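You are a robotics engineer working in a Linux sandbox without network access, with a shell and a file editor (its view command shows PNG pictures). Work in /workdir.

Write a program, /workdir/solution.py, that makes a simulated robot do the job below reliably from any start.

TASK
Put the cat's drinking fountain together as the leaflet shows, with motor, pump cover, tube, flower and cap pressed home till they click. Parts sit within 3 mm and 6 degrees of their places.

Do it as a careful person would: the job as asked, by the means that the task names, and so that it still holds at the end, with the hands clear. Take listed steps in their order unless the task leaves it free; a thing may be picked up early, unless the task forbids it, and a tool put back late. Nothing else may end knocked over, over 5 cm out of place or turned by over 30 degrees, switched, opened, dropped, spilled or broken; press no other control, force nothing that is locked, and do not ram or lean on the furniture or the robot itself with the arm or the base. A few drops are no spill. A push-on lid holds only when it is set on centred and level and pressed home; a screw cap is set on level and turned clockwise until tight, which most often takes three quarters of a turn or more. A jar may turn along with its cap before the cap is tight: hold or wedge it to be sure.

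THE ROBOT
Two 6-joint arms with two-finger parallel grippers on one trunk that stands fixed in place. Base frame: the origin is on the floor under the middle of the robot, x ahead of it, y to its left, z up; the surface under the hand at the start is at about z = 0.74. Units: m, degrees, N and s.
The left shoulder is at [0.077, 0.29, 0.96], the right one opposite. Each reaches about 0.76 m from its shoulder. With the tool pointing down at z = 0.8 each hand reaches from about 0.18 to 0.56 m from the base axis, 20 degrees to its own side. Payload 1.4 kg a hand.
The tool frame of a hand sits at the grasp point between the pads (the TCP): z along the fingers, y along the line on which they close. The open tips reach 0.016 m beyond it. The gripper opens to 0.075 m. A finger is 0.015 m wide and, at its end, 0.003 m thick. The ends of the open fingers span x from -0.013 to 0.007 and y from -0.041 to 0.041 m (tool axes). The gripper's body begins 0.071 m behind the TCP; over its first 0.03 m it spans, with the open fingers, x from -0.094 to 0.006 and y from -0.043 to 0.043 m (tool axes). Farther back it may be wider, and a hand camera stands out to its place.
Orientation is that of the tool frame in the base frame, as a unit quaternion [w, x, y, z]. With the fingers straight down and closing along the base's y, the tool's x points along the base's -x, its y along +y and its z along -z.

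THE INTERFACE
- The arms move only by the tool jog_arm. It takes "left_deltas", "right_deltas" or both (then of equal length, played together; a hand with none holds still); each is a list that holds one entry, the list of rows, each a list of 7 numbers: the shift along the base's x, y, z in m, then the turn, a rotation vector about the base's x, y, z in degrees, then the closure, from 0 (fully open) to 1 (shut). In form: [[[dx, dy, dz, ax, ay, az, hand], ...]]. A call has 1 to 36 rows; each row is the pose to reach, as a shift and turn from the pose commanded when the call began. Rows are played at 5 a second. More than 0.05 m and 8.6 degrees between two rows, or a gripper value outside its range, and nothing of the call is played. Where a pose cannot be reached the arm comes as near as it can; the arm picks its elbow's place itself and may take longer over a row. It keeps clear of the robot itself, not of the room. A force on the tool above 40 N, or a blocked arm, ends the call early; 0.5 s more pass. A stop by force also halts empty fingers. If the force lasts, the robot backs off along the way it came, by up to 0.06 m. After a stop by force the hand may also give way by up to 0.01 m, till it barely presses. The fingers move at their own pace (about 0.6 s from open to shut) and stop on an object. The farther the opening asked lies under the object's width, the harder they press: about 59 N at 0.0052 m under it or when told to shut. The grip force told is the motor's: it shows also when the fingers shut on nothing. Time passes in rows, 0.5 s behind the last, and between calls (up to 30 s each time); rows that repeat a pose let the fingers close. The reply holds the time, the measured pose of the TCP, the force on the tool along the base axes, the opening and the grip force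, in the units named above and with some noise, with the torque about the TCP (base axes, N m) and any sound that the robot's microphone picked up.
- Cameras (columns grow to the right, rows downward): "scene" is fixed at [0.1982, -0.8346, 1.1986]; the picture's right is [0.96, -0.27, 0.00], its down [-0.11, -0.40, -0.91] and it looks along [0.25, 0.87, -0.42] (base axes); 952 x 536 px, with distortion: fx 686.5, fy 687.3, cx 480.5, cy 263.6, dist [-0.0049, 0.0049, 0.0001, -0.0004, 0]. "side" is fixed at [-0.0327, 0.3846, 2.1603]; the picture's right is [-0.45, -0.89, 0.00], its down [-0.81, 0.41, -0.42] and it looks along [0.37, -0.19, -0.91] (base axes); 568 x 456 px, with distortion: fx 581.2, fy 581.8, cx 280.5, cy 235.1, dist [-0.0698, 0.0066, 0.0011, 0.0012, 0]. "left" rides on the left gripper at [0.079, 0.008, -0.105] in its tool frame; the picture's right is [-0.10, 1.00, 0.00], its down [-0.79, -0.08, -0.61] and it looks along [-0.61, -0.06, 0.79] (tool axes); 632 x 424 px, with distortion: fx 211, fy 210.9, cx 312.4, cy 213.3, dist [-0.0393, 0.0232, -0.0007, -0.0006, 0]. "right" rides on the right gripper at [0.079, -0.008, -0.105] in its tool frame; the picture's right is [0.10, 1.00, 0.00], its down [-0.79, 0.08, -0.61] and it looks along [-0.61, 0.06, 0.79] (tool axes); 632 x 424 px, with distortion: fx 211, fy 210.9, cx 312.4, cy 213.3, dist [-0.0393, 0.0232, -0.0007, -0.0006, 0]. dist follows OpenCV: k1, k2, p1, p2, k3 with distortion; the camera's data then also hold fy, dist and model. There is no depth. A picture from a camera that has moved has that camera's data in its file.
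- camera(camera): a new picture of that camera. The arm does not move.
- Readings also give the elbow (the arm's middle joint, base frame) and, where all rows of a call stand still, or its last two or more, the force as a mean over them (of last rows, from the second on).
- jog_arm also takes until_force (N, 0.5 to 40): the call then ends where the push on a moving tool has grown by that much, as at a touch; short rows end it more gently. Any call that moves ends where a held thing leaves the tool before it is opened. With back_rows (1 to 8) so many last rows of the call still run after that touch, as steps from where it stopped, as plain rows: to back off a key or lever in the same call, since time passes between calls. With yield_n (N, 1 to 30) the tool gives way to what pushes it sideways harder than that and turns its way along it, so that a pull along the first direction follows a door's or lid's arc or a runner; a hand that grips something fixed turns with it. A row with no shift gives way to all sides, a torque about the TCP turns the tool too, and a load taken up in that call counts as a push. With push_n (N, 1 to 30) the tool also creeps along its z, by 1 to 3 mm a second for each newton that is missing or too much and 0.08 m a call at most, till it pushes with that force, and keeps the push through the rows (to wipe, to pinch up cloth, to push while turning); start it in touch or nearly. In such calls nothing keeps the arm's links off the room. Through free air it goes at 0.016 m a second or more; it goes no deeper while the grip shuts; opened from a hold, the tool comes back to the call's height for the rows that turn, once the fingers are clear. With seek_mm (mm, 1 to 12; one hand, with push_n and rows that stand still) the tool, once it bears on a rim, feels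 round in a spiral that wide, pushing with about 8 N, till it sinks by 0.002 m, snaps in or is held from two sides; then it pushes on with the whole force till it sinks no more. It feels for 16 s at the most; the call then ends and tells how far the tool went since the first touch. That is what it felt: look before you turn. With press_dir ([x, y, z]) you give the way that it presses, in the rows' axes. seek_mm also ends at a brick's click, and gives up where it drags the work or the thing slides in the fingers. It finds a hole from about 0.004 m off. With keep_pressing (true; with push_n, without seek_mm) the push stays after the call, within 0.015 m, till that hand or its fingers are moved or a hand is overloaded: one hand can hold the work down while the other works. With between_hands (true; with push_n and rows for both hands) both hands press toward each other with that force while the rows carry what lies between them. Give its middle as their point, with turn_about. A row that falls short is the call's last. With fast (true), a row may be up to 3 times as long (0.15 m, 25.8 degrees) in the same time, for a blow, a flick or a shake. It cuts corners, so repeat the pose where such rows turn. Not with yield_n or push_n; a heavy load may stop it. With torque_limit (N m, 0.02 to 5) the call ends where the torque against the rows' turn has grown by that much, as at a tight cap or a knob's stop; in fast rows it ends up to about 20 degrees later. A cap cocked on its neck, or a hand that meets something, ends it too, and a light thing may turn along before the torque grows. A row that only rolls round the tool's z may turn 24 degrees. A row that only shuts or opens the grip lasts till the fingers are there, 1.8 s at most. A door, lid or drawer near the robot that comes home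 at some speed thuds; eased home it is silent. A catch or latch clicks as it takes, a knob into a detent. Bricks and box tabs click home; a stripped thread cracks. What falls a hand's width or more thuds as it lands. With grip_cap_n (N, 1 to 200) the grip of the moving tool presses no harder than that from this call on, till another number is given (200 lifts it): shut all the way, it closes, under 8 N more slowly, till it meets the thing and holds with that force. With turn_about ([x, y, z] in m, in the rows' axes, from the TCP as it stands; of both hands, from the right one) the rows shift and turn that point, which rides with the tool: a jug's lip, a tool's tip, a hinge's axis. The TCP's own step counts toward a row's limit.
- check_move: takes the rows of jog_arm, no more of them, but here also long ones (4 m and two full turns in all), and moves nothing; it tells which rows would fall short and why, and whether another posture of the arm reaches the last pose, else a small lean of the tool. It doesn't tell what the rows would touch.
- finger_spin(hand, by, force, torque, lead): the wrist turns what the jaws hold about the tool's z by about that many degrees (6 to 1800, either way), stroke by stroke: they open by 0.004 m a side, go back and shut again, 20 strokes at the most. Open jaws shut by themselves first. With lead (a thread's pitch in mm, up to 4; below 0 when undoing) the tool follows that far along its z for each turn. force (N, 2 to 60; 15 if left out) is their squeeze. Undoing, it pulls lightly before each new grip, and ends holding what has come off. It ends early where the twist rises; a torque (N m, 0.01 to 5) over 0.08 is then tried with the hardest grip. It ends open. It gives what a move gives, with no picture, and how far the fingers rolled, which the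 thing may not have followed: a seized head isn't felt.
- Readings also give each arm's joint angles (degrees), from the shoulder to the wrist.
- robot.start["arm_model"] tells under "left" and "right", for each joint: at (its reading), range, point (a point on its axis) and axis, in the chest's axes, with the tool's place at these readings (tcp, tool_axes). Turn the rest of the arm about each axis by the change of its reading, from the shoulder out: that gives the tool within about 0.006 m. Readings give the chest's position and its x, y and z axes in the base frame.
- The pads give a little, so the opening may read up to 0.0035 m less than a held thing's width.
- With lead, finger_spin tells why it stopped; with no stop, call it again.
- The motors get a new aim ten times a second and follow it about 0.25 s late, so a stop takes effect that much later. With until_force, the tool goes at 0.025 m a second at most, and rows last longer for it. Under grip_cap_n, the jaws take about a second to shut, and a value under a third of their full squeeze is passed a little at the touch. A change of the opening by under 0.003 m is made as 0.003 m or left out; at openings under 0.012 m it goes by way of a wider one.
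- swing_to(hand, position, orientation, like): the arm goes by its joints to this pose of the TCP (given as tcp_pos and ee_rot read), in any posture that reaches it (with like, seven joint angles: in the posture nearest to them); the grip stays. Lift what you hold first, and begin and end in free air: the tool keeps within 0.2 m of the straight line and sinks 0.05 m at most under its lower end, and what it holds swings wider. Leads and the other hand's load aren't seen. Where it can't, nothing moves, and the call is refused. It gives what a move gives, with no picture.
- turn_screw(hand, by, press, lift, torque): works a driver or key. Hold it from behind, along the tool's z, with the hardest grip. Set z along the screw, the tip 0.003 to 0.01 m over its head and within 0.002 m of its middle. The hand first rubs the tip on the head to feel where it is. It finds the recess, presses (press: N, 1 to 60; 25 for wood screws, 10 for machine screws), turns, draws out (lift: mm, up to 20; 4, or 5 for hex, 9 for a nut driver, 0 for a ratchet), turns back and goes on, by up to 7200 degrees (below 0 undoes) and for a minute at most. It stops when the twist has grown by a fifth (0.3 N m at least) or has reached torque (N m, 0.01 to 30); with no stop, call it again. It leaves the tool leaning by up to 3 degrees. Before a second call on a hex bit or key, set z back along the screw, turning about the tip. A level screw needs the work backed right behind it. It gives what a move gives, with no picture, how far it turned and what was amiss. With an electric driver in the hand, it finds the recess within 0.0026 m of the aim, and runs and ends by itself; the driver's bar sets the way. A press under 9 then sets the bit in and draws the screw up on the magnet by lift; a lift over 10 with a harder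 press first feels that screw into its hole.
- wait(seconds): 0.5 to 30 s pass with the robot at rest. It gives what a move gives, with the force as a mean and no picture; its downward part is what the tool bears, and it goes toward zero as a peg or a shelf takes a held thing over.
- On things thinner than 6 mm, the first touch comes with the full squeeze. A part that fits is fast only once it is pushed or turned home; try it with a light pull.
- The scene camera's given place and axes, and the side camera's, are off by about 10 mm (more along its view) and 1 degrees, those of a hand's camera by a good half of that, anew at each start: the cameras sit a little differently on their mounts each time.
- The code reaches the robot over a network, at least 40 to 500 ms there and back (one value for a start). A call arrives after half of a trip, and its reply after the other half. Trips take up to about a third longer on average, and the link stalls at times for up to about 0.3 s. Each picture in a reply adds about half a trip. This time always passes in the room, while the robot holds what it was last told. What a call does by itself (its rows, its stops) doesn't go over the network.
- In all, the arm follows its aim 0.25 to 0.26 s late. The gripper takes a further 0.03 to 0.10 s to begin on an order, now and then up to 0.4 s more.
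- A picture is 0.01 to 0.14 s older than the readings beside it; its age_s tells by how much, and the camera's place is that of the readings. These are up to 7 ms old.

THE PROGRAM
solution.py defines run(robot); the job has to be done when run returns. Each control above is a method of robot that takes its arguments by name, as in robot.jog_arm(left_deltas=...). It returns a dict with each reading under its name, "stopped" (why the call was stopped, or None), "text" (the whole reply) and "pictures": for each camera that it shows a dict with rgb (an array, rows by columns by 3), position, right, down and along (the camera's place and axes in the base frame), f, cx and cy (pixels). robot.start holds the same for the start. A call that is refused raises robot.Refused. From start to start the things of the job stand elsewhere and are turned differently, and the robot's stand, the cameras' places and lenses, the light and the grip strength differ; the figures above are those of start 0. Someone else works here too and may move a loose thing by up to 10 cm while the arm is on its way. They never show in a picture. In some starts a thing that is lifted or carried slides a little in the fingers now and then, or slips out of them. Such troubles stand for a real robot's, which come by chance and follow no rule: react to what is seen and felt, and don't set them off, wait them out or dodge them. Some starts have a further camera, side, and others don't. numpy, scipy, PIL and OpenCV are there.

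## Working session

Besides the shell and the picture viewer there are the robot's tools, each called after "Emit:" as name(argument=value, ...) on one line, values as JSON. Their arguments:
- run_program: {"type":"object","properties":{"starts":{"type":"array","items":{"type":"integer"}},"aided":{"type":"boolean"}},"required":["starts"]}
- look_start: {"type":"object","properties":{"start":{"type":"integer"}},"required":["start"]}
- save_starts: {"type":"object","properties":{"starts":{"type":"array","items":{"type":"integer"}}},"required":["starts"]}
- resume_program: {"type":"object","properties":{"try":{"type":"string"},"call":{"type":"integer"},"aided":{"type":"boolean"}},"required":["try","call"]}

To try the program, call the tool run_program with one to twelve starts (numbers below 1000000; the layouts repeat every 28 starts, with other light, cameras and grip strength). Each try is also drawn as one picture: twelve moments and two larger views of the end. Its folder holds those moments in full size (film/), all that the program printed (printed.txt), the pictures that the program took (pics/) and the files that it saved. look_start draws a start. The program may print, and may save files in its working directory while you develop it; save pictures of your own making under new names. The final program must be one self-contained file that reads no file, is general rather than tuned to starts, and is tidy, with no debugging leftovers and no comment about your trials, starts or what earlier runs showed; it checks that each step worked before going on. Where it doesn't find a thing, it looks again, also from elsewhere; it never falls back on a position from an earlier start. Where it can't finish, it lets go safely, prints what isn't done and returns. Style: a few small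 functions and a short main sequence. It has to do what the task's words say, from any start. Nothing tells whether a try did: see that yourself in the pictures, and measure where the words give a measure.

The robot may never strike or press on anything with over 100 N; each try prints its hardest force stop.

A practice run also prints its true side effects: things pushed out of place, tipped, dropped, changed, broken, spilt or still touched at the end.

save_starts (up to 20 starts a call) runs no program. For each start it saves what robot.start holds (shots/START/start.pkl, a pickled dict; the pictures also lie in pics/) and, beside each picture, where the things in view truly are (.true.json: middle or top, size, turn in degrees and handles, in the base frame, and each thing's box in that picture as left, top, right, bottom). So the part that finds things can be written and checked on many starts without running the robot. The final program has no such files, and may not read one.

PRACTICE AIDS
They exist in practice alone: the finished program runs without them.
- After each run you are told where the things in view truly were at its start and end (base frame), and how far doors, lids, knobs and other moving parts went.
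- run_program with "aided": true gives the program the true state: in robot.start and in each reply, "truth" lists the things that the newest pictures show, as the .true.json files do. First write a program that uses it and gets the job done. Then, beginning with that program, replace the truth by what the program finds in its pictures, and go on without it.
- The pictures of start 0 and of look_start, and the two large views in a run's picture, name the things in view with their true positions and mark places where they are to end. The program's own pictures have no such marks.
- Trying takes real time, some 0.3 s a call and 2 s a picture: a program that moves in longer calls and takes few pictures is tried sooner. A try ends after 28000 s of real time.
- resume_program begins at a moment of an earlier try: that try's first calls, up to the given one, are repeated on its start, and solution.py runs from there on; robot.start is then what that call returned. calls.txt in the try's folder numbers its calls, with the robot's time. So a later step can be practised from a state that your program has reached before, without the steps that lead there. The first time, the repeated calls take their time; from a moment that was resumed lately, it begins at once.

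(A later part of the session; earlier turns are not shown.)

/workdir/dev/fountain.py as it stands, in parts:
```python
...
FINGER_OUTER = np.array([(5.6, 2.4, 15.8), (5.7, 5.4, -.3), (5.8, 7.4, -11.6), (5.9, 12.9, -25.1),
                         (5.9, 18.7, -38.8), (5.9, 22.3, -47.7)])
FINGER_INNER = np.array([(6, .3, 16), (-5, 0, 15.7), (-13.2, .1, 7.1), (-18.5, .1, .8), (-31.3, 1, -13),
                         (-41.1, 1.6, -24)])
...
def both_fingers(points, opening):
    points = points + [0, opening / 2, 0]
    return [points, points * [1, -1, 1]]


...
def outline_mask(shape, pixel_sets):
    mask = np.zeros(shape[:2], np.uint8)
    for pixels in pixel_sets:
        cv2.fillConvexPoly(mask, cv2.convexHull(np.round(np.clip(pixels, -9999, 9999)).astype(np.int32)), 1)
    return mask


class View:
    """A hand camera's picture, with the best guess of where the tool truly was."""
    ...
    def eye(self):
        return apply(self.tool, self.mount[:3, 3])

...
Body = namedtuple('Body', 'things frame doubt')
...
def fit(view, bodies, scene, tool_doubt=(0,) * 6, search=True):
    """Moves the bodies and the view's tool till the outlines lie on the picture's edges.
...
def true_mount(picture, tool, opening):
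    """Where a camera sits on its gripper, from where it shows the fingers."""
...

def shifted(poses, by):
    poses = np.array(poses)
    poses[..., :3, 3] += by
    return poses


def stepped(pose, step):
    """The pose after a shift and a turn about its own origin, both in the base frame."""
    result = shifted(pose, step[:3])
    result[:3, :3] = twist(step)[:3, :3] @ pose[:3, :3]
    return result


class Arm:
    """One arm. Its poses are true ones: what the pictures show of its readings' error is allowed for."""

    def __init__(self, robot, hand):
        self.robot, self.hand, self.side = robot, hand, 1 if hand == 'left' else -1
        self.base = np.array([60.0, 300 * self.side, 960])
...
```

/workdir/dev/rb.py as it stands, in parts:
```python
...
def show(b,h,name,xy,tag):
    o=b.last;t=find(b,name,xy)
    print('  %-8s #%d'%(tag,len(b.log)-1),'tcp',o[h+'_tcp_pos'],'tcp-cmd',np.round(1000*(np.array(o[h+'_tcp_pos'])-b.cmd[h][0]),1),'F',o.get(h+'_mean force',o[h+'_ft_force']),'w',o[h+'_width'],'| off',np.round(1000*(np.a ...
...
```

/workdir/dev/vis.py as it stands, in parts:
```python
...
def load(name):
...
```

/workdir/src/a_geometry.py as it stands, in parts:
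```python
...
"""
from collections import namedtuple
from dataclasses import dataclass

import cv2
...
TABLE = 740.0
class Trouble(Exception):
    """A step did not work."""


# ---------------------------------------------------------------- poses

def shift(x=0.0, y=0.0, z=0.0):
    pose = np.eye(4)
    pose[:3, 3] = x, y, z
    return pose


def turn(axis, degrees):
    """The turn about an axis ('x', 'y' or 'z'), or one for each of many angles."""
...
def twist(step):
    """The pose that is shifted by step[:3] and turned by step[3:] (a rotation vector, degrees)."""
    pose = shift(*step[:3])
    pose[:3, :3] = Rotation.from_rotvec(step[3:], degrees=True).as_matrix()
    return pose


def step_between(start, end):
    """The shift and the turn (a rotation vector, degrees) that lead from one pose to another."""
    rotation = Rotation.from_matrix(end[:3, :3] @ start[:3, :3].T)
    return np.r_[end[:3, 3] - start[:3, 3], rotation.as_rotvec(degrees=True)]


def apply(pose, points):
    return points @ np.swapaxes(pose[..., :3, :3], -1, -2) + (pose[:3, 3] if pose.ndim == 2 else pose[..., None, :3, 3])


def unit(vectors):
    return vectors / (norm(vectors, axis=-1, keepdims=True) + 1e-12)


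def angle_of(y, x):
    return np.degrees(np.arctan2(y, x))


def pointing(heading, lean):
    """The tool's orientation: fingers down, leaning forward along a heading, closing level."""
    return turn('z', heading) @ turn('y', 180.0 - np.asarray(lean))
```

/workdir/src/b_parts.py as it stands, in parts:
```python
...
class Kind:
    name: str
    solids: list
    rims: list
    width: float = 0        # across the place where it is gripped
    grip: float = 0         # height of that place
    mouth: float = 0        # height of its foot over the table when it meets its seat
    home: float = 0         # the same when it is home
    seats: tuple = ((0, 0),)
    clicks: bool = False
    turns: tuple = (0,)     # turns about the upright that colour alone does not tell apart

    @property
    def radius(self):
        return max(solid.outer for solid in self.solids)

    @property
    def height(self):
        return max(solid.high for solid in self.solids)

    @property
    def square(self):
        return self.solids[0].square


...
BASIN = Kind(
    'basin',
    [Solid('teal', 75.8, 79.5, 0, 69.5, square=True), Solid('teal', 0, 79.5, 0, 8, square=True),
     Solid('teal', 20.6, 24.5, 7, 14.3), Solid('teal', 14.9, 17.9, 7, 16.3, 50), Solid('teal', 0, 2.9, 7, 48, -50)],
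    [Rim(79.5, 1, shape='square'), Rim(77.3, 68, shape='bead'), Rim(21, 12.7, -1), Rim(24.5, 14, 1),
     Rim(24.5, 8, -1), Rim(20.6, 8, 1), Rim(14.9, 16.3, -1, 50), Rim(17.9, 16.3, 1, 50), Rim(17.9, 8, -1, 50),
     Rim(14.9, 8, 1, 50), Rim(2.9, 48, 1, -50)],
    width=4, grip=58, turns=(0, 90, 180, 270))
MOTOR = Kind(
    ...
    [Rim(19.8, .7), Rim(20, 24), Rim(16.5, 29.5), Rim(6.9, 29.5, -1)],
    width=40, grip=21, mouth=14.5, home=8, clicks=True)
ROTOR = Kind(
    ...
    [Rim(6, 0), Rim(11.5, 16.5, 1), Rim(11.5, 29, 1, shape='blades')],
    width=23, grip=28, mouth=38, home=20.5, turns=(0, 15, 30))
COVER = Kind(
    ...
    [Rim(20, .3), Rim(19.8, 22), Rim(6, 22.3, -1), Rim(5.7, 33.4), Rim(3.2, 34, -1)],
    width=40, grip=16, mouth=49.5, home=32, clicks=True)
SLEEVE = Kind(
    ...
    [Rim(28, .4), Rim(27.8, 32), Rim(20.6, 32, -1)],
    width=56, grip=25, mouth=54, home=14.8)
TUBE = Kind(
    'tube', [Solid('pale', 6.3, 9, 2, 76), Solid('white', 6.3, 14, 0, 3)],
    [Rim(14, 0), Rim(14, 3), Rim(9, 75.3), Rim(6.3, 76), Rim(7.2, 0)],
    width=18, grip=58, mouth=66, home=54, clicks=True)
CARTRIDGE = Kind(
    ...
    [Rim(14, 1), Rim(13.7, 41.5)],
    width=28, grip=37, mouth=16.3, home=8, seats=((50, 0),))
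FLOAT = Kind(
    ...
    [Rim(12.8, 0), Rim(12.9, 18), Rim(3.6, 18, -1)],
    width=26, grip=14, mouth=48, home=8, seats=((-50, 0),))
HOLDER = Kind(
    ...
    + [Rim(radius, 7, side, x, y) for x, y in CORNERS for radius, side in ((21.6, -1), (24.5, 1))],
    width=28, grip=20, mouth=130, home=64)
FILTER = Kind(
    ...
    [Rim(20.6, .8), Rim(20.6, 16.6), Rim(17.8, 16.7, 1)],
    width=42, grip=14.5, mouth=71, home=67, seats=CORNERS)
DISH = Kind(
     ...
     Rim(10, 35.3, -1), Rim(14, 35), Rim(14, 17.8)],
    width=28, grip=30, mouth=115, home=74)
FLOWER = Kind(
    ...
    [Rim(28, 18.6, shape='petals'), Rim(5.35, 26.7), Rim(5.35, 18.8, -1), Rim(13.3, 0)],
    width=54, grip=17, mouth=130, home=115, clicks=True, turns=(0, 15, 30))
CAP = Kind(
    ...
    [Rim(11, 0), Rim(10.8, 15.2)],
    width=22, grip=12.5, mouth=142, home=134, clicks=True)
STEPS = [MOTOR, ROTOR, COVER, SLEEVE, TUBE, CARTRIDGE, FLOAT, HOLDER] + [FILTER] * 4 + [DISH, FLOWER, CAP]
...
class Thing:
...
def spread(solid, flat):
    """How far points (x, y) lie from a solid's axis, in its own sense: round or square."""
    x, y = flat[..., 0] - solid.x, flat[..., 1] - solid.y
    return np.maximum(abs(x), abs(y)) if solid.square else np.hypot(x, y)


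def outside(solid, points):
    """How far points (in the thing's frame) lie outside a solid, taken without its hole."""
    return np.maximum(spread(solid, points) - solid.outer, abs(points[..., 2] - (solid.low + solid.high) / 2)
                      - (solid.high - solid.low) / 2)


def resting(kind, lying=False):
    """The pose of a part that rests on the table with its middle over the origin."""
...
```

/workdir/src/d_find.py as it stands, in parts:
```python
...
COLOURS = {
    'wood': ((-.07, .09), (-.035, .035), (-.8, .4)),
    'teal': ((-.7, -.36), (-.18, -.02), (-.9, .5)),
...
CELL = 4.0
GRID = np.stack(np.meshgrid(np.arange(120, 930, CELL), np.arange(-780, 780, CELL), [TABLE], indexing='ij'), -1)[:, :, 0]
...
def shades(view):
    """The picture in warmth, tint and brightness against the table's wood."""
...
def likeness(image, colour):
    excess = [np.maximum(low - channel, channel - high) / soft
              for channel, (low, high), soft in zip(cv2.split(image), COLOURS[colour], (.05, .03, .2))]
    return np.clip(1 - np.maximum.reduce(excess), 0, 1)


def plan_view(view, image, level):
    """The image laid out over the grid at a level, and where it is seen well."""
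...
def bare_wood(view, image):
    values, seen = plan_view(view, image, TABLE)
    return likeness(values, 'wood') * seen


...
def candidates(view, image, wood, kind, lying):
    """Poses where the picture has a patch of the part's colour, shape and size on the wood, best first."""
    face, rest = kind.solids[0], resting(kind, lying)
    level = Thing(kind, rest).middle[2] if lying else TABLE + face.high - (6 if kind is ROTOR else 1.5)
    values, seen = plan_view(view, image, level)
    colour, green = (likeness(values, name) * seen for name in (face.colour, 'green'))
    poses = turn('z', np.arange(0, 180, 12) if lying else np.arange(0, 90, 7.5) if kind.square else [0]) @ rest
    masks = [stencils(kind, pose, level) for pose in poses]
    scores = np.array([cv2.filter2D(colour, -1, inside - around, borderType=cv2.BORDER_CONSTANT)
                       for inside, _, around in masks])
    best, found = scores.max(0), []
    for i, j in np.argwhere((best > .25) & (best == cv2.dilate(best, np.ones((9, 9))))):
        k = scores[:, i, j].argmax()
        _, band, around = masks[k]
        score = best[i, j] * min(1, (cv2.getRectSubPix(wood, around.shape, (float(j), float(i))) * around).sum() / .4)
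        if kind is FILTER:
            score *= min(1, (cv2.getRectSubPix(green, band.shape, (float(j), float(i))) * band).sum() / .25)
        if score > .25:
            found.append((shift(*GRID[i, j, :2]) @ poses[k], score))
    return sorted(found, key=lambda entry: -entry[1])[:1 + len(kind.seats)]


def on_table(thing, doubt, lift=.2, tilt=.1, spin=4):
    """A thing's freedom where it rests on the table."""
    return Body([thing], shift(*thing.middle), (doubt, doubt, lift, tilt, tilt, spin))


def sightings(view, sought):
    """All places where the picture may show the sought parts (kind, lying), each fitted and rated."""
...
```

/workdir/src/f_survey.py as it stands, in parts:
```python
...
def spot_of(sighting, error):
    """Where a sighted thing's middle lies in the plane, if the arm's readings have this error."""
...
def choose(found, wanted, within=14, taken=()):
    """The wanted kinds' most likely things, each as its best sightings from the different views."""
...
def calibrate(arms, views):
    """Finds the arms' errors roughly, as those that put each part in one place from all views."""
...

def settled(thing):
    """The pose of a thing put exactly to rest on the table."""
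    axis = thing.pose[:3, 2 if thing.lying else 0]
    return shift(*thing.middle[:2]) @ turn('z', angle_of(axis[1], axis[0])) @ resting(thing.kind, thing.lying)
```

View /workdir/start0/pics/000_scene.png

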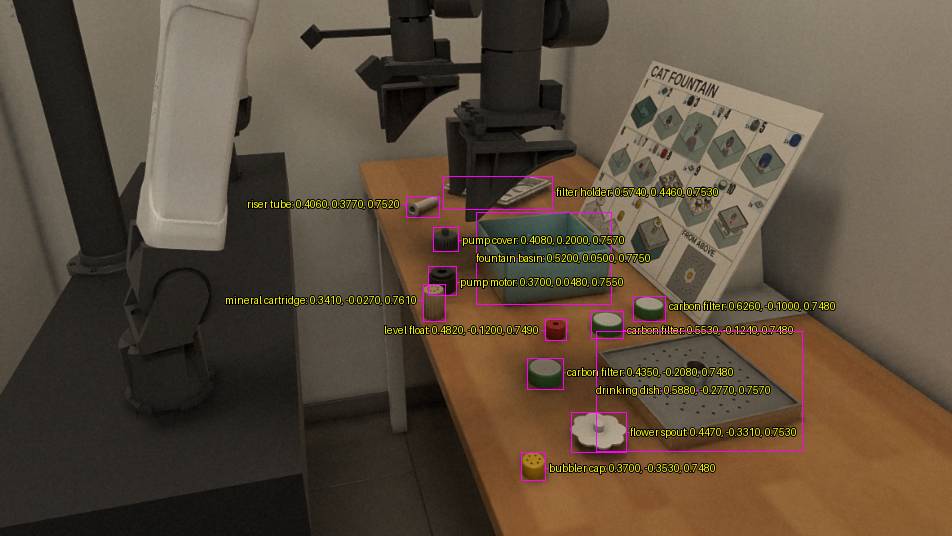

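View /workdir/v/lay.png

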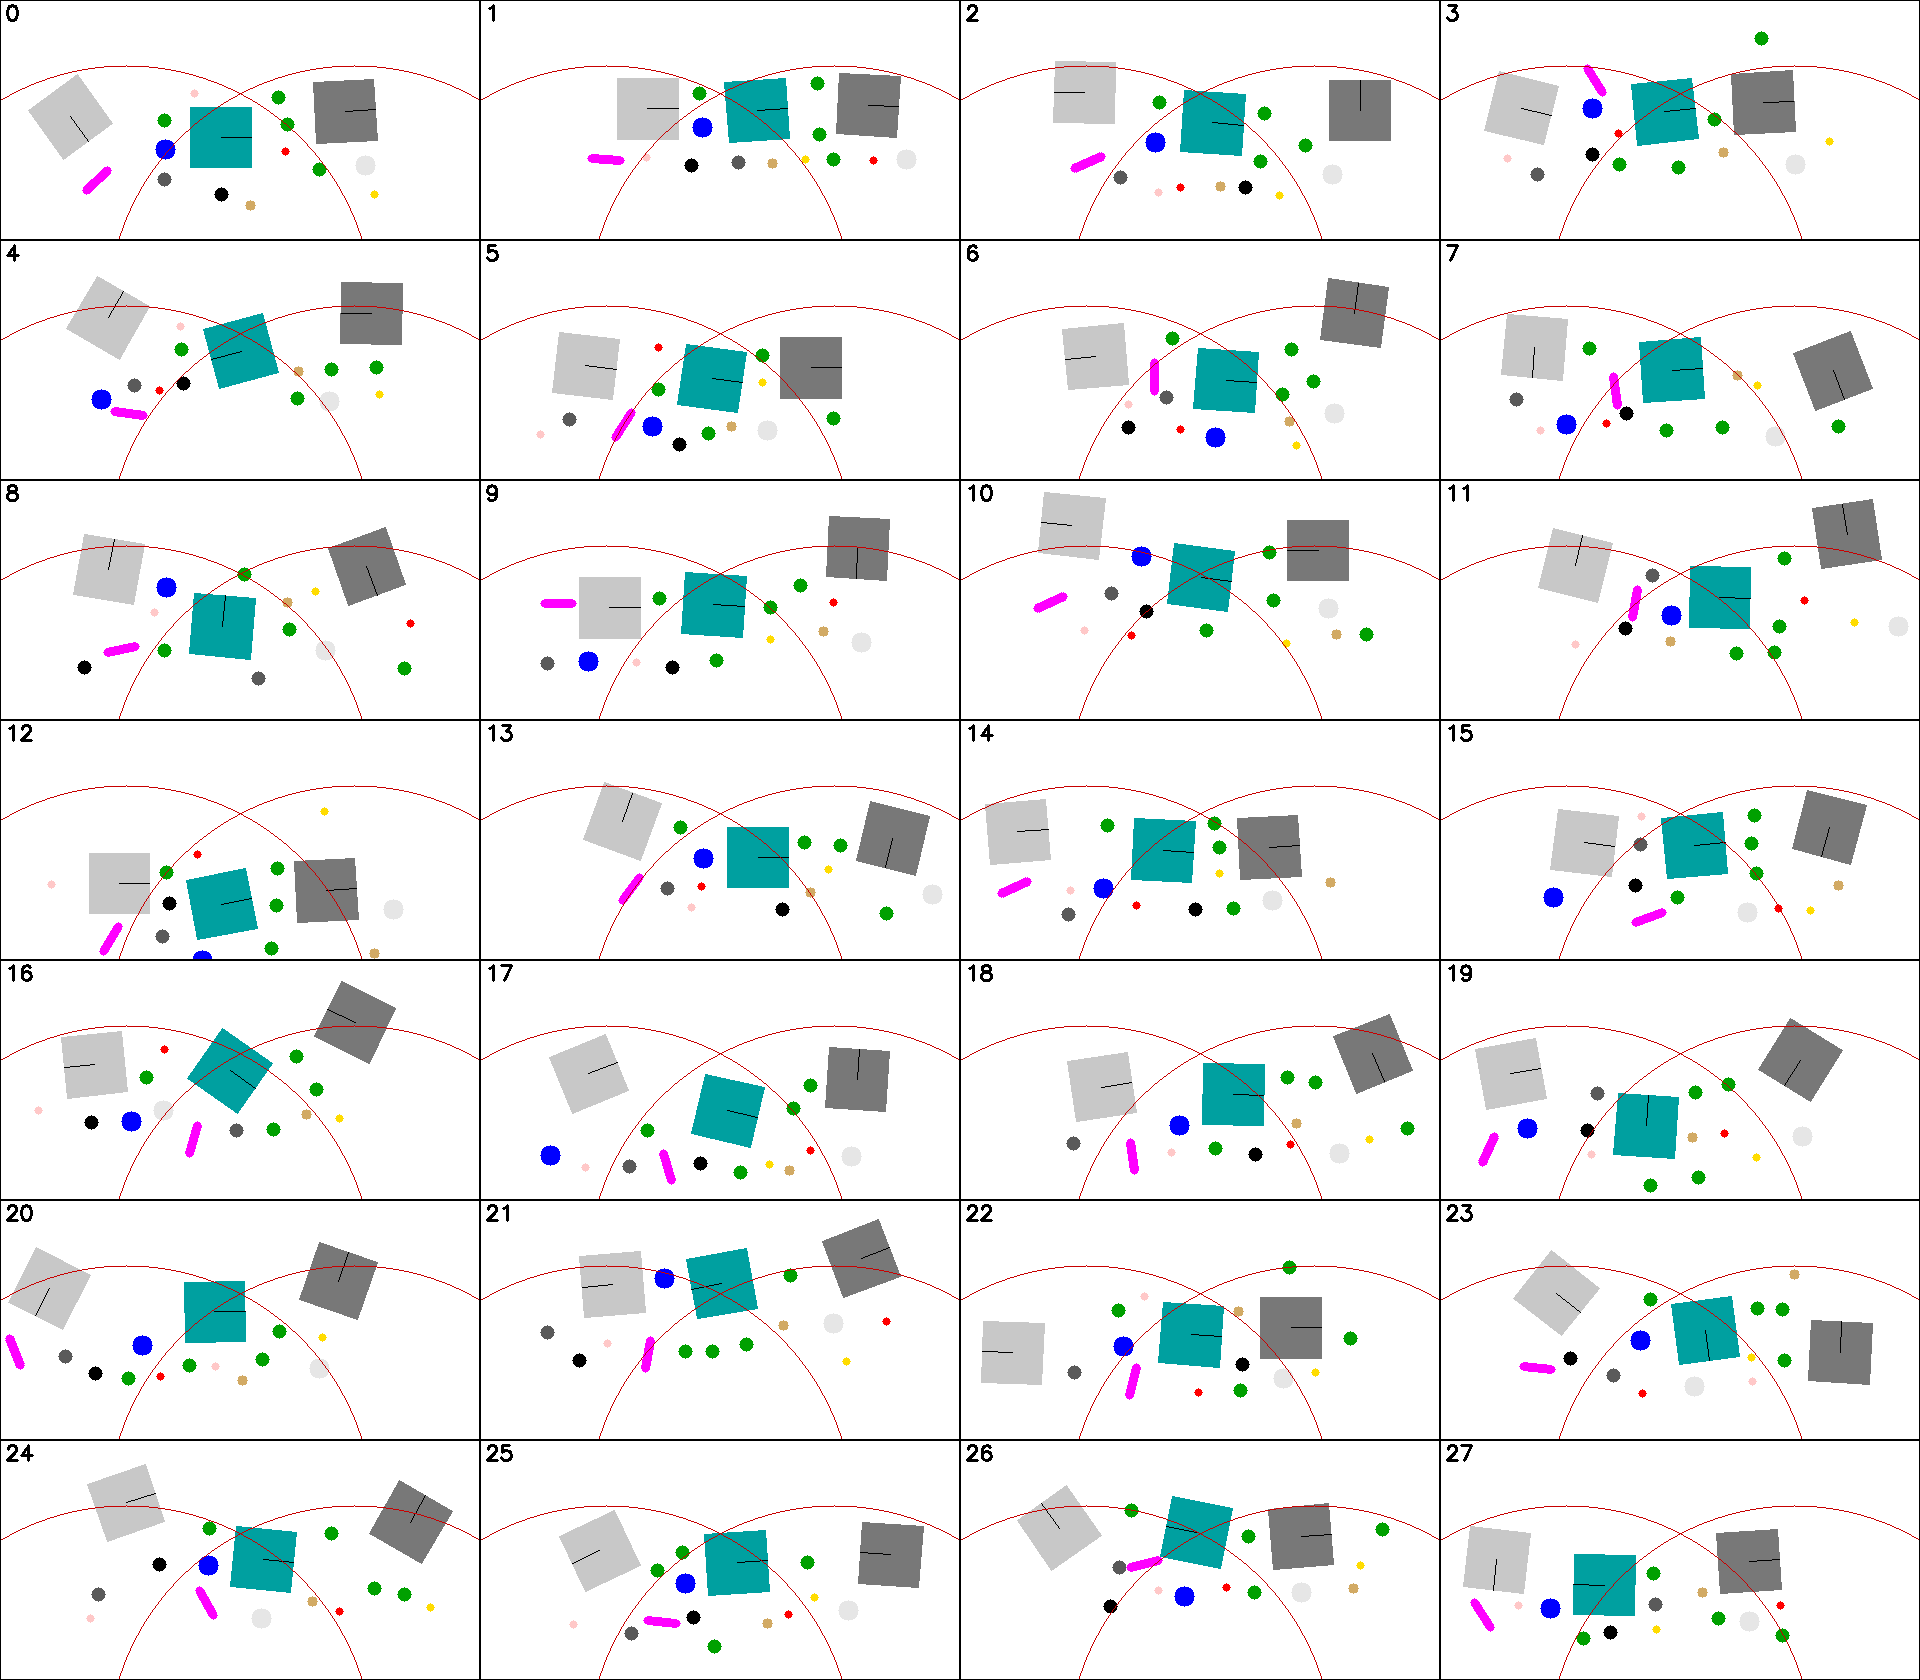

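```bash
cd /workdir; cat dev/probe7.py; cat dev/kin.py; ls runs; tail -30 runs/009_start19/printed.txt | cut -c1-260; python - <<'E'
import json,glob
t=json.load(open('shots/19/pics/000_scene.true.json')) if glob.glob('shots/19/pics/000_scene.true.json') else None
print(glob.glob('shots/19/*'),glob.glob('shots/19/pics/*'))
E
```

```text
import sys,os
sys.path.insert(0,'/workdir/dev')
from rb import *
def run(robot):
    b=Bot(robot);h='left';xy=np.array([.445,.089]);H=.9
    try:
        b.pic('scene');b.go(h,[.40,.12,.93],tool(-28,15));b.pic(h)
        B=find(b,'fountain basin');Rb=rz(B['yaw'])[:2,:2]
        grab(b,h,'level float',(.42,-.116),.006,.026,28)
        seat(b,h,'level float',xy+Rb@[-.05,0],28,.026,.789,.781,-5,yaw=-60,H=.92,extra=.006)
        b.go(h,[.42,.3,.92],tool(0,15))
        grab(b,h,'filter holder',(.58,.44),.012,.028,25,yaw=10,f=40,H=.915)
        b.go(h,[.45,.3,.915],tool(-4,25));b.pic(h,'filter holder');b.go(h,[.445,.2,.915],tool(-4,25));b.pic(h,'filter holder')
        y=find(b,'filter holder')['yaw'];d=(B['yaw']-y+45)%90-45;print('dyaw',d)
        seat(b,h,'filter holder',xy,25,.028,.871,.808,8,yaw=-4+d,H=.915)
        b.go(h,[.42,.2,.93],tool(-20,15));b.pic(h)
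        for k,(f,s) in enumerate([((.287,.078),(-.038,.038)),((.31,-.049),(.038,-.038))]):
            grab(b,h,'carbon filter',f,.007,.042,10,H=.91)
            seat(b,h,'carbon filter',xy+Rb@s,10,.042,.812,.808,4,yaw=(-100,30)[k],H=.91,extra=.006)
        b.go(h,[.3,.45,.98],tool(20,0));h='right'
        b.go(h,[.42,-.2,.92],tool(20,20));b.pic(h)
        grab(b,h,'carbon filter',(.554,-.127),.007,.042,25,H=.905)
        seat(b,h,'carbon filter',xy+Rb@[-.038,-.038],25,.042,.812,.808,4,yaw=90,H=.905,extra=.006)
        grab(b,h,'drinking dish',(.618,-.317),.021,.028,30,yaw=-20,f=50,H=.92)
        b.go(h,[.45,-.2,.92],tool(20,30));b.pic(h,'drinking dish');b.go(h,[.445,-.05,.92],tool(35,30));b.pic(h,'drinking dish')
        y=find(b,'drinking dish')['yaw'];d=(B['yaw']-y+45)%90-45;print('dyaw',d)
        seat(b,h,'drinking dish',xy,30,.028,.856,.815,10,yaw=35+d,H=.92)
        grab(b,h,'flower spout',(.417,-.323),.008,.054,28,f=60,H=.915)
        seat(b,h,'flower spout',xy,28,.054,.871,.857,30,H=.915)
        grab(b,h,'bubbler cap',(.361,-.201),.004,.022,30,f=60,H=.92)
        seat(b,h,'bubbler cap',xy,30,.022,.883,.876,30,H=.92)
        b.go(h,[.35,-.1,.95],tool(35,15));b.pic(h);b.pic('scene')
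        for t in b.last['truth']:print(t)
    finally:
        b.save('e7')
import numpy as np
from scipy.spatial.transform import Rotation as Rot
SIDE={'left':1.0,'right':-1.0}
RANGE=np.array([[-148,173],[-88,118],[2,175],[-88,88],[2,178],[-118,118]],float)
L1,L2,BEND,L4,L6=0.264,0.2522,13.77,0.074,0.1663
def quat2R(q): return Rot.from_quat([q[1],q[2],q[3],q[0]]).as_matrix()
def R2quat(R):
    x,y,z,w=Rot.from_matrix(R).as_quat(); return [w,x,y,z]
def rx(a): return Rot.from_euler('x',a,degrees=True).as_matrix()
def ry(a): return Rot.from_euler('y',a,degrees=True).as_matrix()
def rz(a): return Rot.from_euler('z',a,degrees=True).as_matrix()
DOWN=np.diag([-1.,1,-1])
def tool(yaw,tilt,roll=0):
    return rz(yaw)@ry(-tilt)@DOWN@rz(roll)
def fk(hand,q):
    s=SIDE[hand]
    R=rz(-s*q[0]); p=np.array([.06,.3*s,.96])+R@[.02,0,0]
    p=p+R@ry(q[1])@[0,0,L1]
    p=p+R@ry(q[1]+q[2]-BEND)@[0,0,L2]
    R=R@ry(q[1]+q[2]+q[3])
    p=p+R@[0,0,L4]
    R=R@rx(-s*(q[4]-90))@rz(-s*q[5])
    return p+R@[.044,0,L6],R
def ik(hand,p,R):
    s=SIDE[hand]
    w=np.asarray(p)-L6*R[:,2]-.044*R[:,0]-[.06,.3*s,.96]
    az=np.degrees(np.arctan2(w[1],w[0]))
    M=rz(-az)@R
    pit=np.degrees(np.arctan2(M[0,2],M[2,2]))%360
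    r=np.hypot(w[0],w[1])-.02-L4*np.sin(np.radians(pit)); h=w[2]-L4*np.cos(np.radians(pit))
    c=(r*r+h*h-L1*L1-L2*L2)/(2*L1*L2)
    if abs(c)>1: return None
    e=np.arccos(c)
    q2=np.degrees(np.arctan2(r,h)-np.arctan2(L2*np.sin(e),L1+L2*np.cos(e)))
    q3=np.degrees(e)+BEND
    N=ry(-pit)@M
    q5=90-s*np.degrees(np.arctan2(-N[1,2],N[2,2]))
    q6=-s*np.degrees(np.arctan2(-N[0,1],N[0,0]))
    return np.array([-s*az,q2,q3,pit-q2-q3,q5,q6])
def ok(q,m=2): return q is not None and bool(np.all(q>RANGE[:,0]+m) and np.all(q<RANGE[:,1]-m))
if __name__=='__main__':
    import pickle
    for i in range(0,28,4):
        s=pickle.load(open(f'/workdir/shots/{i}/start.pkl','rb'))
        for h in SIDE:
            q=np.delete(s[h+'_joint angles'],2); p,R=fk(h,q)
            print(h,q,np.round(1000*(p-s[h+'_tcp_pos']),1),np.round(Rot.from_matrix(R.T@quat2R(s[h+'_ee_rot'])).as_rotvec(degrees=True),2),np.round(ik(h,s[h+'_tcp_pos'],quat2R(s[h+'_ee_rot']))-q,2))
    for z in (.755,.78,.82,.86,.9,.95,1.0):
        o=[]
        for t in (0,10,20,30,40,50,60):
            rs=[r for r in np.arange(.1,.8,.005) if ok(ik('left',[.06+r,.3,z],tool(0,t)),1)]
            o.append('%d:%.2f-%.3f'%(t,min(rs),max(rs)) if rs else '')
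        print(z,o)
003_start0
004_start0
005_start1
006_start19
007_start19
008_start19
009_start19
010_start19
011_start0
011_start1
011_start10
011_start11
011_start2
011_start3
011_start4
011_start5
011_start6
011_start7
011_start8
011_start9
  press    #18 tcp [0.3891, 0.4215, 0.8073] tcp-cmd [-0.9  1.5  0.3] F [0.07, -0.08, 1.15] w 0.0166 | off [  8. -13.] foot [0.744, 0.823] tilt 5 yaw 104.0 []
  press    #19 tcp [0.3889, 0.4208, 0.8046] tcp-cmd [-1.1  0.8 -0.4] F [-0.01, -0.26, 0.29] w 0.0166 | off [  7. -14.] foot [0.741, 0.82] tilt 5 yaw 104.0 []
  press    #20 tcp [0.3894, 0.4207, 0.803] tcp-cmd [-0.6  0.7  0. ] F [-0.31, -0.25, 1.05] w 0.0166 | off [  8. -13.] foot [0.74, 0.818] tilt 5 yaw 104.0 []
  press    #21 tcp [0.3894, 0.4197, 0.8027] tcp-cmd [-0.6 -0.3  1.7] F [-0.21, 0.55, 2.03] w 0.0166 | off [  8. -14.] foot [0.74, 0.818] tilt 5 yaw 104.0 []
  press    #22 tcp [0.3894, 0.4197, 0.8023] tcp-cmd [-0.6 -0.3  3.3] F [-1.3, -0.84, 3.13] w 0.0165 | off [  8. -14.] foot [0.74, 0.818] tilt 5 yaw 104.0 []
  open     #23 tcp [0.39, 0.4203, 0.8008] tcp-cmd [0.  0.3 1.8] F [-0.41, -0.47, 1.0] w 0.0445 | off [  6. -12.] foot [0.74, 0.816] tilt 0 yaw 105.0 []
  left     #25 tcp [0.3943, 0.4231, 0.874] tcp-cmd [ 4.3  3.1 -5. ] F [-0.25, -0.36, -0.81] w 0.0445 | off [  6. -12.] foot [0.74, 0.816] tilt 0 yaw 105.0 []
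  grab     #33 tcp [0.3928, 0.4062, 0.7858] tcp-cmd [ -1.   -1.1 -30.9] F [-0.01, -0.01, 0.1] w 0.0169 | off [ 2. -7.] foot [0.74, 0.816] tilt 0 yaw 103.0 []
  lift     #35 tcp [0.3923, 0.4072, 0.8875] tcp-cmd [ -1.5  -0.1 -32.5] F [0.12, 0.19, -0.62] w 0.0169 | off [ 2. -6.] foot [0.841, 0.917] tilt 0 yaw 103.0 []
  hover    #40 tcp [0.4374, 0.0817, 0.8744] tcp-cmd [ -0.6  -2.3 -30.6] F [0.1, 0.0, 0.58] w 0.0169 | off [0. 2.] foot [0.827, 0.903] tilt 0 yaw 56.0 []
  hover    #42 tcp [0.4367, 0.0806, 0.858] tcp-cmd [ -1.3  -1.4 -30. ] F [0.09, -0.07, 0.58] w 0.0169 | off [0. 1.] foot [0.811, 0.887] tilt 0 yaw 56.0 []
  hover    #44 tcp [0.4363, 0.0799, 0.8555] tcp-cmd [ -1.7  -1.1 -31.5] F [-0.74, 0.32, 0.18] w 0.0169 | off [-1.  0.] foot [0.808, 0.884] tilt 1 yaw 56.0 []
  down     #45 tcp [0.4373, 0.0801, 0.8457] tcp-cmd [ -0.7  -0.9 -30.3] F [0.6, -0.71, 0.58] w 0.0169 | off [0. 0.] foot [0.798, 0.874] tilt 0 yaw 56.0 []
  press    #46 tcp [0.4374, 0.08, 0.8429] tcp-cmd [ -0.6  -1.  -30.1] F [0.13, 0.09, 2.61] w 0.0169 | off [0. 0.] foot [0.795, 0.872] tilt 0 yaw 56.0 []
  press    #47 tcp [0.4373, 0.0803, 0.8417] tcp-cmd [ -0.7  -0.7 -28.3] F [-0.33, 0.33, 7.83] w 0.0169 | off [0. 0.] foot [0.795, 0.871] tilt 0 yaw 56.0 []
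  press    #48 tcp [0.437, 0.0802, 0.8411] tcp-cmd [ -1.   -0.8 -25.9] F [0.87, -0.65, 12.97] w 0.0169 | off [0. 0.] foot [0.795, 0.871] tilt 0 yaw 56.0 []
  press    #49 tcp [0.4373, 0.0803, 0.8405] tcp-cmd [ -0.7  -0.7 -23.5] F [-0.29, -0.04, 17.68] w 0.0169 | off [0. 0.] foot [0.795, 0.871] tilt 0 yaw 56.0 []
  press    #50 tcp [0.437, 0.0806, 0.8396] tcp-cmd [ -1.   -0.4 -21.4] F [-1.46, 0.69, 20.13] w 0.0169 | off [0. 0.] foot [0.795, 0.871] tilt 1 yaw 56.0 []
  press    #51 tcp [0.4372, 0.0814, 0.838] tcp-cmd [ -0.8   0.4 -20. ] F [-0.77, 0.6, 23.99] w 0.0168 | off [0. 0.] foot [0.794, 0.87] tilt 0 yaw 56.0 ['heard: snap']
  open     #54 tcp [0.4353, 0.0824, 0.8301] tcp-cmd [-2.7  1.4 -7.9] F [-2.09, 1.37, -0.04] w 0.0298 | off [0. 0.] foot [0.794, 0.87] tilt 0 yaw 56.0 []
  up       #57 tcp [0.4357, 0.0832, 0.9205] tcp-cmd [-2.3  2.2 -9.5] F [0.04, 0.01, -0.6] w 0.0298 | off [0. 0.] foot [0.794, 0.87] tilt 0 yaw 56.0 []
  grab     #67 tcp [0.412, -0.0324, 0.787] tcp-cmd [-0.1  1.   0.3] F [-0.59, -0.34, 0.53] w 0.0273 | off [ 2. -3.] foot [0.74, 0.782] tilt 0 yaw -9.0 []
  lift     #69 tcp [0.4108, -0.0358, 0.8996] tcp-cmd [-1.3 -2.4 -0.4] F [-0.02, 0.51, -0.94] w 0.0273 | off [ 0. -5.] foot [0.852, 0.895] tilt 0 yaw -9.0 []
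  hover    #74 tcp [0.4748, 0.0602, 0.9002] tcp-cmd [-42.  -63.8  65.2] F [-0.7, -2.0, 0.4] w 0.0273 | off [-16. -32.] foot [0.849, 0.896] tilt 8 yaw -29.0 ["right hand out of reach, approached as far as the arm can: row 2 (row 2: the arm can't take that pose 
  hover    #76 tcp [0.4838, 0.0793, 0.8445] tcp-cmd [-48.8 -76.2  97.5] F [1.6, -0.8, 0.6] w 0.0273 | off [ -7. -13.] foot [0.793, 0.84] tilt 9 yaw -29.0 ["right hand out of reach, approached as far as the arm can: row 5 (row 5: the arm can't take that pose fr
  hover    #78 tcp [0.4868, 0.0837, 0.8342] tcp-cmd [-52.7 -84.3 119.2] F [0.3, 0.1, 1.5] w 0.0273 | off [-3. -9.] foot [0.783, 0.83] tilt 9 yaw -29.0 ["right hand out of reach, approached as far as the arm can: row 2 (row 2: the arm can't take that pose from 
  down     #79 tcp [0.4931, 0.0859, 0.8083] tcp-cmd [-46.4 -82.1 125.3] F [1.27, -0.45, 6.68] w 0.0273 | off [ 7. -5.] foot [0.758, 0.806] tilt 11 yaw -30.0 []
  press    #80 tcp [0.4936, 0.0864, 0.8075] tcp-cmd [-45.9 -81.6 127.5] F [-0.23, -2.41, 8.81] w 0.0272 | off [ 7. -5.] foot [0.758, 0.807] tilt 11 yaw -30.0 []
  open     #83 tcp [0.482, 0.0794, 0.8449] tcp-cmd [-57.5 -88.6  37.4] F [0.6, 0.41, -0.51] w 0.0401 | off [ -4. -48.] foot [0.745, 0.779] tilt 90 yaw 14.0 []
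  up       #86 tcp [0.48, 0.0764, 0.8691] tcp-cmd [-59.5 -91.6 -50.9] F [0.5, 1.1, -0.2] w 0.0401 | off [ -4. -48.] foot [0.745, 0.779] tilt 90 yaw 14.0 ["right hand out of reach, approached as far as the arm can: row 1 (row 1: the arm can't take that pose fro
['shots/19/start.pkl', 'shots/19/pics'] ['shots/19/pics/000_scene.png', 'shots/19/pics/000_left.json', 'shots/19/pics/000_left.png', 'shots/19/pics/000_side.true.json', 'shots/19/pics/000_scene.json', 'shots/19/pics/000_scene.true.json', 'shots/19/pics/000_right.true.json', 'shots/19/pics/000_right.png', 'shots/19/pics/000_left.true.json', 'shots/19/pics/000_side.json', 'shots/19/pics/000_right.json', 'shots/19/pics/000_side.png']
```

```bash
cd /workdir; cat runs/010_start19/printed.txt | cut -c1-220 | head -60; ls runs/010_start19; tail -5 runs/010_start19/calls.txt | cut -c1-200; sed -n 165,172p runs/009_start19/calls.txt | cut -c1-200; python - <<'E'
import json
for t in json.load(open('shots/19/pics/000_side.true.json')): print(t) if isinstance(t,dict) else print(t)
E
```

```text
RESYNC ['stopped in row 1 (left hand): the force on the tool passed its limit at 40 N (the readings are from after the stop); the commanded pose is now the measured one']
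  grab     #11 tcp [0.422, -0.1317, 0.7866] tcp-cmd [0. 0. 0.] F [-4.21, 3.73, 22.68] w 0.013 | off [ 14. -12.] foot [0.74, 0.758] tilt 0 yaw 100.0 ['stopped in row 1 (left hand): the force on the tool passed its limit a
  lift     #13 tcp [0.4182, -0.1114, 0.8962] tcp-cmd [-3.   1.4 -3.8] F [-0.92, 0.62, -0.57] w 0.0 | off [ 15. -12.] foot [0.74, 0.758] tilt 0 yaw 101.0 []
Traceback (most recent call last):
  File "solution.py", line 10, in run
    seat(b,h,'level float',xy+Rb@[-.05,0],28,.026,.789,.781,-5,yaw=-60,H=.92,extra=.006)
    ~~~~^^^^^^^^^^^^^^^^^^^^^^^^^^^^^^^^^^^^^^^^^^^^^^^^^^^^^^^^^^^^^^^^^^^^^^^^^^^^^^^^
  File "/workdir/dev/rb.py", line 86, in seat
    align(b,h,name,xy,R,zh,off,gaps=(.02,.004,.004))
    ~~~~~^^^^^^^^^^^^^^^^^^^^^^^^^^^^^^^^^^^^^^^^^^^
  File "/workdir/dev/rb.py", line 74, in align
    if np.linalg.norm(p-b.cmd[h][0])>.2: raise RuntimeError
                                         ^^^^^^^^^^^^^^^^^^
RuntimeError
calls.txt
film
film.png
pics
printed.txt
solution.py
181 237.6 s jog_arm
182 237.8 s camera
183 239.2 s jog_arm
184 241.7 s jog_arm
185 241.8 s camera
165 217.1 s jog_arm
166 218.6 s jog_arm
167 220.3 s jog_arm
168 220.5 s camera
169 222.1 s jog_arm
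170 226.0 s jog_arm
171 226.2 s camera
172 227.6 s jog_arm
time_s
things
```

```bash
cd /workdir; python - <<'E'
import re
def sub(f,a,b,n=1):
    s=open(f).read();assert a in s,(f,a);open(f,'w').write(s.replace(a,b) if n==0 else s.replace(a,b,n))
f='src/b_parts.py'
sub(f,"grip: float = 0         # height of that place","grip: float = 0         # how far over its foot the fingertips stay")
for a,b in (("width=4, grip=58","width=4, grip=50"),("width=40, grip=21","width=40, grip=12"),("width=23, grip=28","width=23, grip=20"),("width=40, grip=16","width=40, grip=8"),("width=56, grip=25","width=56, grip=17"),("width=18, grip=58","width=18, grip=50"),("width=28, grip=37","width=28, grip=29"),("width=26, grip=14","width=26, grip=6"),("width=28, grip=20","width=28, grip=10"),("width=42, grip=14.5","width=42, grip=7"),("width=28, grip=30","width=28, grip=21"),("width=54, grip=17","width=11, grip=20"),("width=22, grip=12.5","width=22, grip=4.5")): sub(f,a,b)
f='src/d_find.py'
sub(f,"""    colour, green = (likeness(values, name) * seen for name in (face.colour, 'green'))
""","""    colour, green = (likeness(values, name) * seen for name in (face.colour, 'green'))
    if kind is BASIN:
        colour *= likeness(plan_view(view, image, TABLE + 2)[0], face.colour)
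""")
sub(f,"'wood': ((-.07, .09)","'wood': ((-.1, .09)")
E
cat > src/e_arm.py <<'E'


# ---------------------------------------------------------------- the arms

UPPER_ARM, FOREARM, ELBOW_BEND, WRIST, HAND = 264.0, 252.2, 13.77, 74.0, (44.0, 0.0, 166.3)
JOINT_RANGES = np.array([(-145, 170), (-85, 115), (ELBOW_BEND + 8, 172), (-85, 85), (5, 175), (-115, 115)])
WIDEST = 75.0
PAD = 11.0      # how far beyond the TCP the fingers take a part
# How far an arm's readings may be off: each joint's (degrees), then the place of its base (mm).
ARM_DOUBT = np.array([.5, .6, 1.5, 2, 1.5, 2.5, 12, 4, 5])


def pose_in(reply, hand):
    pose = shift(*1000 * np.array(reply[hand + '_tcp_pos']))
    pose[:3, :3] = Rotation.from_quat(np.roll(reply[hand + '_ee_rot'], -1)).as_matrix()
    return pose


class Arm:
    """One arm. Its poses are true ones: what the pictures show of its readings' error is allowed for."""

    def __init__(self, robot, hand):
        self.robot, self.hand, self.side = robot, hand, 1 if hand == 'left' else -1
        self.base = np.array([60.0, 300 * self.side, 960])
        self.reply, self.sent = robot.start, pose_in(robot.start, hand)
        self.error, self.error_spread = np.zeros(9), np.diag(ARM_DOUBT ** 2)
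        self.mount, self.mount_share = None, -1
        self.opening, self.parked, self.clicked = WIDEST, False, False
        self.held = self.grip = None        # the thing in its fingers, and that thing's pose in the tool's frame

    def joints(self, poses):
        wrist = apply(poses, -np.array([HAND]))[..., 0, :] - self.base
        swing = angle_of(wrist[..., 1], wrist[..., 0])
        rest = turn('z', -swing) @ poses
        pitch = angle_of(rest[..., 0, 2], rest[..., 2, 2]) % 360
        rest = turn('y', -pitch) @ rest
        out = norm(wrist[..., :2], axis=-1) - 20 - WRIST * np.sin(np.radians(pitch))
        up = wrist[..., 2] - WRIST * np.cos(np.radians(pitch))
        bend = np.arccos(np.clip((out ** 2 + up ** 2 - UPPER_ARM ** 2 - FOREARM ** 2) / (2 * UPPER_ARM * FOREARM), -1, 1))
        shoulder = angle_of(out, up) - angle_of(FOREARM * np.sin(bend), UPPER_ARM + FOREARM * np.cos(bend))
        elbow = np.degrees(bend) + ELBOW_BEND
        return np.stack([-self.side * swing, shoulder, elbow, pitch - shoulder - elbow,
                         90 - self.side * angle_of(-rest[..., 1, 2], rest[..., 2, 2]),
                         -self.side * angle_of(-rest[..., 0, 1], rest[..., 0, 0])], -1)

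    def tool_at(self, joints):
        swing, shoulder, elbow, pitch, sway, roll = np.moveaxis(joints, -1, 0)
        return (shift(*self.base) @ turn('z', -self.side * swing) @ shift(x=20) @ turn('y', shoulder) @ shift(z=UPPER_ARM)
                @ turn('y', elbow - ELBOW_BEND) @ shift(z=FOREARM) @ turn('y', pitch + ELBOW_BEND) @ shift(z=WRIST)
                @ turn('x', self.side * (90 - sway)) @ turn('z', -self.side * roll) @ shift(*HAND))

    def truly(self, reading, error=None):
        error = self.error if error is None else error
        return shifted(self.tool_at(self.joints(reading) + error[:6]), error[6:])

    def joints_for(self, poses):
        """The joint readings at which the tool truly has these poses."""
        return self.joints(shifted(poses, -self.error[6:])) - self.error[:6]

    def leeway(self, poses):
        """How many degrees the joints stay from their limits, and the elbow from being straight."""
        joints = self.joints_for(poses)
        joints[..., 2] += min(0, self.error[2])
        return np.minimum(joints - JOINT_RANGES[:, 0], JOINT_RANGES[:, 1] - joints).min(-1)

    def within_reach(self, poses):
        """The poses, drawn in towards the arm's base where they are too far out."""
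        inward = unit((self.base - poses[:, :3, 3]) * [1, 1, 0])
        options = np.array([shifted(poses, by * inward) for by in range(0, 120, 3)])
        return options[(self.leeway(options) > 0).argmax(0), np.arange(len(poses))]

    def error_effect(self, reading):
        """How each of the nine errors shifts and turns the tool."""
        tool = self.truly(reading)
        return np.transpose([step_between(tool, self.truly(reading, self.error + .01 * way)) / .01 for way in np.eye(9)])

    def doubt(self, reading):
        """How far the tool may be from where it is taken to be, along and about its own axes."""
        effect = np.kron(np.eye(2), reading[:3, :3].T) @ self.error_effect(reading)
        return np.sqrt(np.diag(effect @ self.error_spread @ effect.T)) + np.repeat([1.3, .2], 3)

    def learn(self, reading, seen):
        """Takes in that a picture showed the tool at one pose while it read another."""
        effect = self.error_effect(reading)
        self.error_spread += np.diag([.03] * 3 + [.08] * 3 + [.7] * 3) ** 2
        noise = np.diag([1, 1, 1, .3, .3, .3]) ** 2
        gain = self.error_spread @ effect.T @ inv(effect @ self.error_spread @ effect.T + noise)
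        self.error = self.error + gain @ step_between(self.truly(reading), seen)
        self.error[6:] += step_between(self.truly(reading), seen)[:3]
        self.error_spread -= gain @ effect @ self.error_spread

    @property
    def reading(self):
        return pose_in(self.reply, self.hand)

    @property
    def tool(self):
        return self.truly(self.reading)

    @property
    def width(self):
        return 1000 * self.reply[self.hand + '_width']

    @property
    def push(self):
        """With how many newtons the tool presses down."""
        return self.reply.get(self.hand + '_mean force', self.reply[self.hand + '_ft_force'])[2]

    def listen(self, reply):
        self.clicked |= bool(re.search('heard:.*(snap|click)', reply['text']))
        return reply

    def view(self):
        picture = self.listen(self.robot.camera(camera=self.hand))['pictures'][self.hand]
        if self.mount_share < .9 and self.opening == WIDEST:
            self.mount, self.mount_share = max((self.mount, self.mount_share), true_mount(picture, self.reading, self.width),
                                               key=lambda entry: entry[1])
        view = View(picture, self.tool, self.mount, self.width)
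        view.arm, view.reading = self, self.reading
        return view

    def move(self, poses, pace=30.0, rest=2, **options):
        """Moves through the poses with at most pace mm a row, and rests there."""
        rows = [self.sent]
        for pose in poses:
            start, step = rows[-1], step_between(rows[-1], self.tool_at(self.joints_for(pose)))
            count = int(max(norm(step[:3]) / pace, norm(step[3:]) / 7)) + 1
            rows += [stepped(start, step * k / count) for k in range(1, count + 1)]
        rows = rows[1:] + rows[-1:] * rest
        for first in range(0, len(rows), 36):
            part = rows[first:first + 36]
            deltas = [[*(step_between(self.sent, row) / [1000, 1000, 1000, 1, 1, 1]).tolist(), 1 - self.opening / WIDEST]
                      for row in part]
            self.reply = self.listen(self.robot.jog_arm(**{self.hand + '_deltas': [deltas]}, **options))
            self.sent = self.reading if self.reply['stopped'] or 'out of reach' in self.reply['text'] else part[-1]
            if self.reply['stopped']:
                raise Trouble(f'the {self.hand} arm was stopped')

    def nudge(self, step, pace=10.0):
        self.move([stepped(self.truly(self.sent), np.r_[step, 0, 0, 0][:6])], pace)

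    def steer(self, pose, within=1.5):
        """Goes to a pose in free air, and makes up for how far the soft joints fall short."""
        for _ in range(5):
            step = step_between(self.tool, pose)
            if norm(step[:3] * [1, 1, .6]) < within and norm(step[3:]) < 1.2:
                return
            self.nudge(step * [1, 1, 1, .8, .8, .8])
            if self.push > 14:
                raise Trouble(f'the {self.hand} hand met something')

    def set_fingers(self, opening, **options):
        self.opening = float(np.clip(opening, 0, WIDEST))
        self.move([], rest=6, **options)
E
python - <<'E'
def sub(f,a,b):
    s=open(f).read();assert a in s,(f,a);open(f,'w').write(s.replace(a,b,1))
f='/workdir/src/a_geometry.py'
sub(f,"from collections import namedtuple\nfrom dataclasses import dataclass\n","import re\nfrom collections import namedtuple\nfrom dataclasses import dataclass\nfrom functools import cache\n")
sub(f,"def apply(pose, points):",'''def shifted(poses, by):
    poses = np.array(poses)
    poses[..., :3, 3] += by
    return poses


def raised(poses, by):
    return shifted(poses, [0, 0, by])


def stepped(pose, step):
    """The pose after a shift and a turn about its own origin, both in the base frame."""
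    result = shifted(pose, step[:3])
    result[:3, :3] = twist(step)[:3, :3] @ pose[:3, :3]
    return result


def apply(pose, points):''')
E
cat > src/g_clear.py <<'E'


# ---------------------------------------------------------------- keeping clear

FINE = CELL / 2
BENCH_EDGE, BENCH_HEIGHT = 160, 130
FINGER_BACK = np.r_[FINGER_INNER, [(-60, 2, -34), (-80, 2, -46), (-96, 2, -54)]]


def along_line(corners, spacing):
    corners = np.array(corners, float)
    return np.concatenate([np.linspace(a, b, int(norm(b - a) / spacing) + 1, endpoint=False)
                           for a, b in zip(corners, corners[1:])] + [corners[-1:]])


def lattice(xs, ys, zs):
    return np.stack(np.meshgrid(xs, ys, zs), -1).reshape(-1, 3)


@cache
def hand_points(opening):
    """Points all over the gripper, its camera and the camera's line of sight (tool axes)."""
    finger = np.concatenate([along_line(line, 9) for line in (FINGER_OUTER, FINGER_BACK, FINGER_BACK + [0, 4, 0],
                                                              [(6, 0, 10), (6, 0, -66)])])
    palm = lattice(np.linspace(-94, 6, 7), np.linspace(-43, 43, 6), [-70])
    wrist = np.r_[lattice([-78, -10], [-30, 30], [-110, -160, -200, -240]), lattice([-140, -110], [-35, 0, 35], [-135, -195])]
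    camera = unit(lattice([-1, 0, 1], [-1, 0, 1], [0, 1])) * [22, 30, 22] + [88, 0, -120]
    lines = [along_line([(-10, 0, -113), (70, 0, -113)], 12), along_line([(0, 0, -18), (79, 0, -105)], 9)]
    return np.concatenate(both_fingers(finger, opening) + [palm, wrist, camera] + lines)


@cache
def skin_points(kind, spacing):
    """Points all over a part's outside."""
    pieces = []
    for solid in kind.solids:
        across, up = (np.linspace(low, high, int((high - low) / spacing) + 2)
                      for low, high in ((-solid.outer, solid.outer), (solid.low, solid.high)))
        points = lattice(across, across, up)
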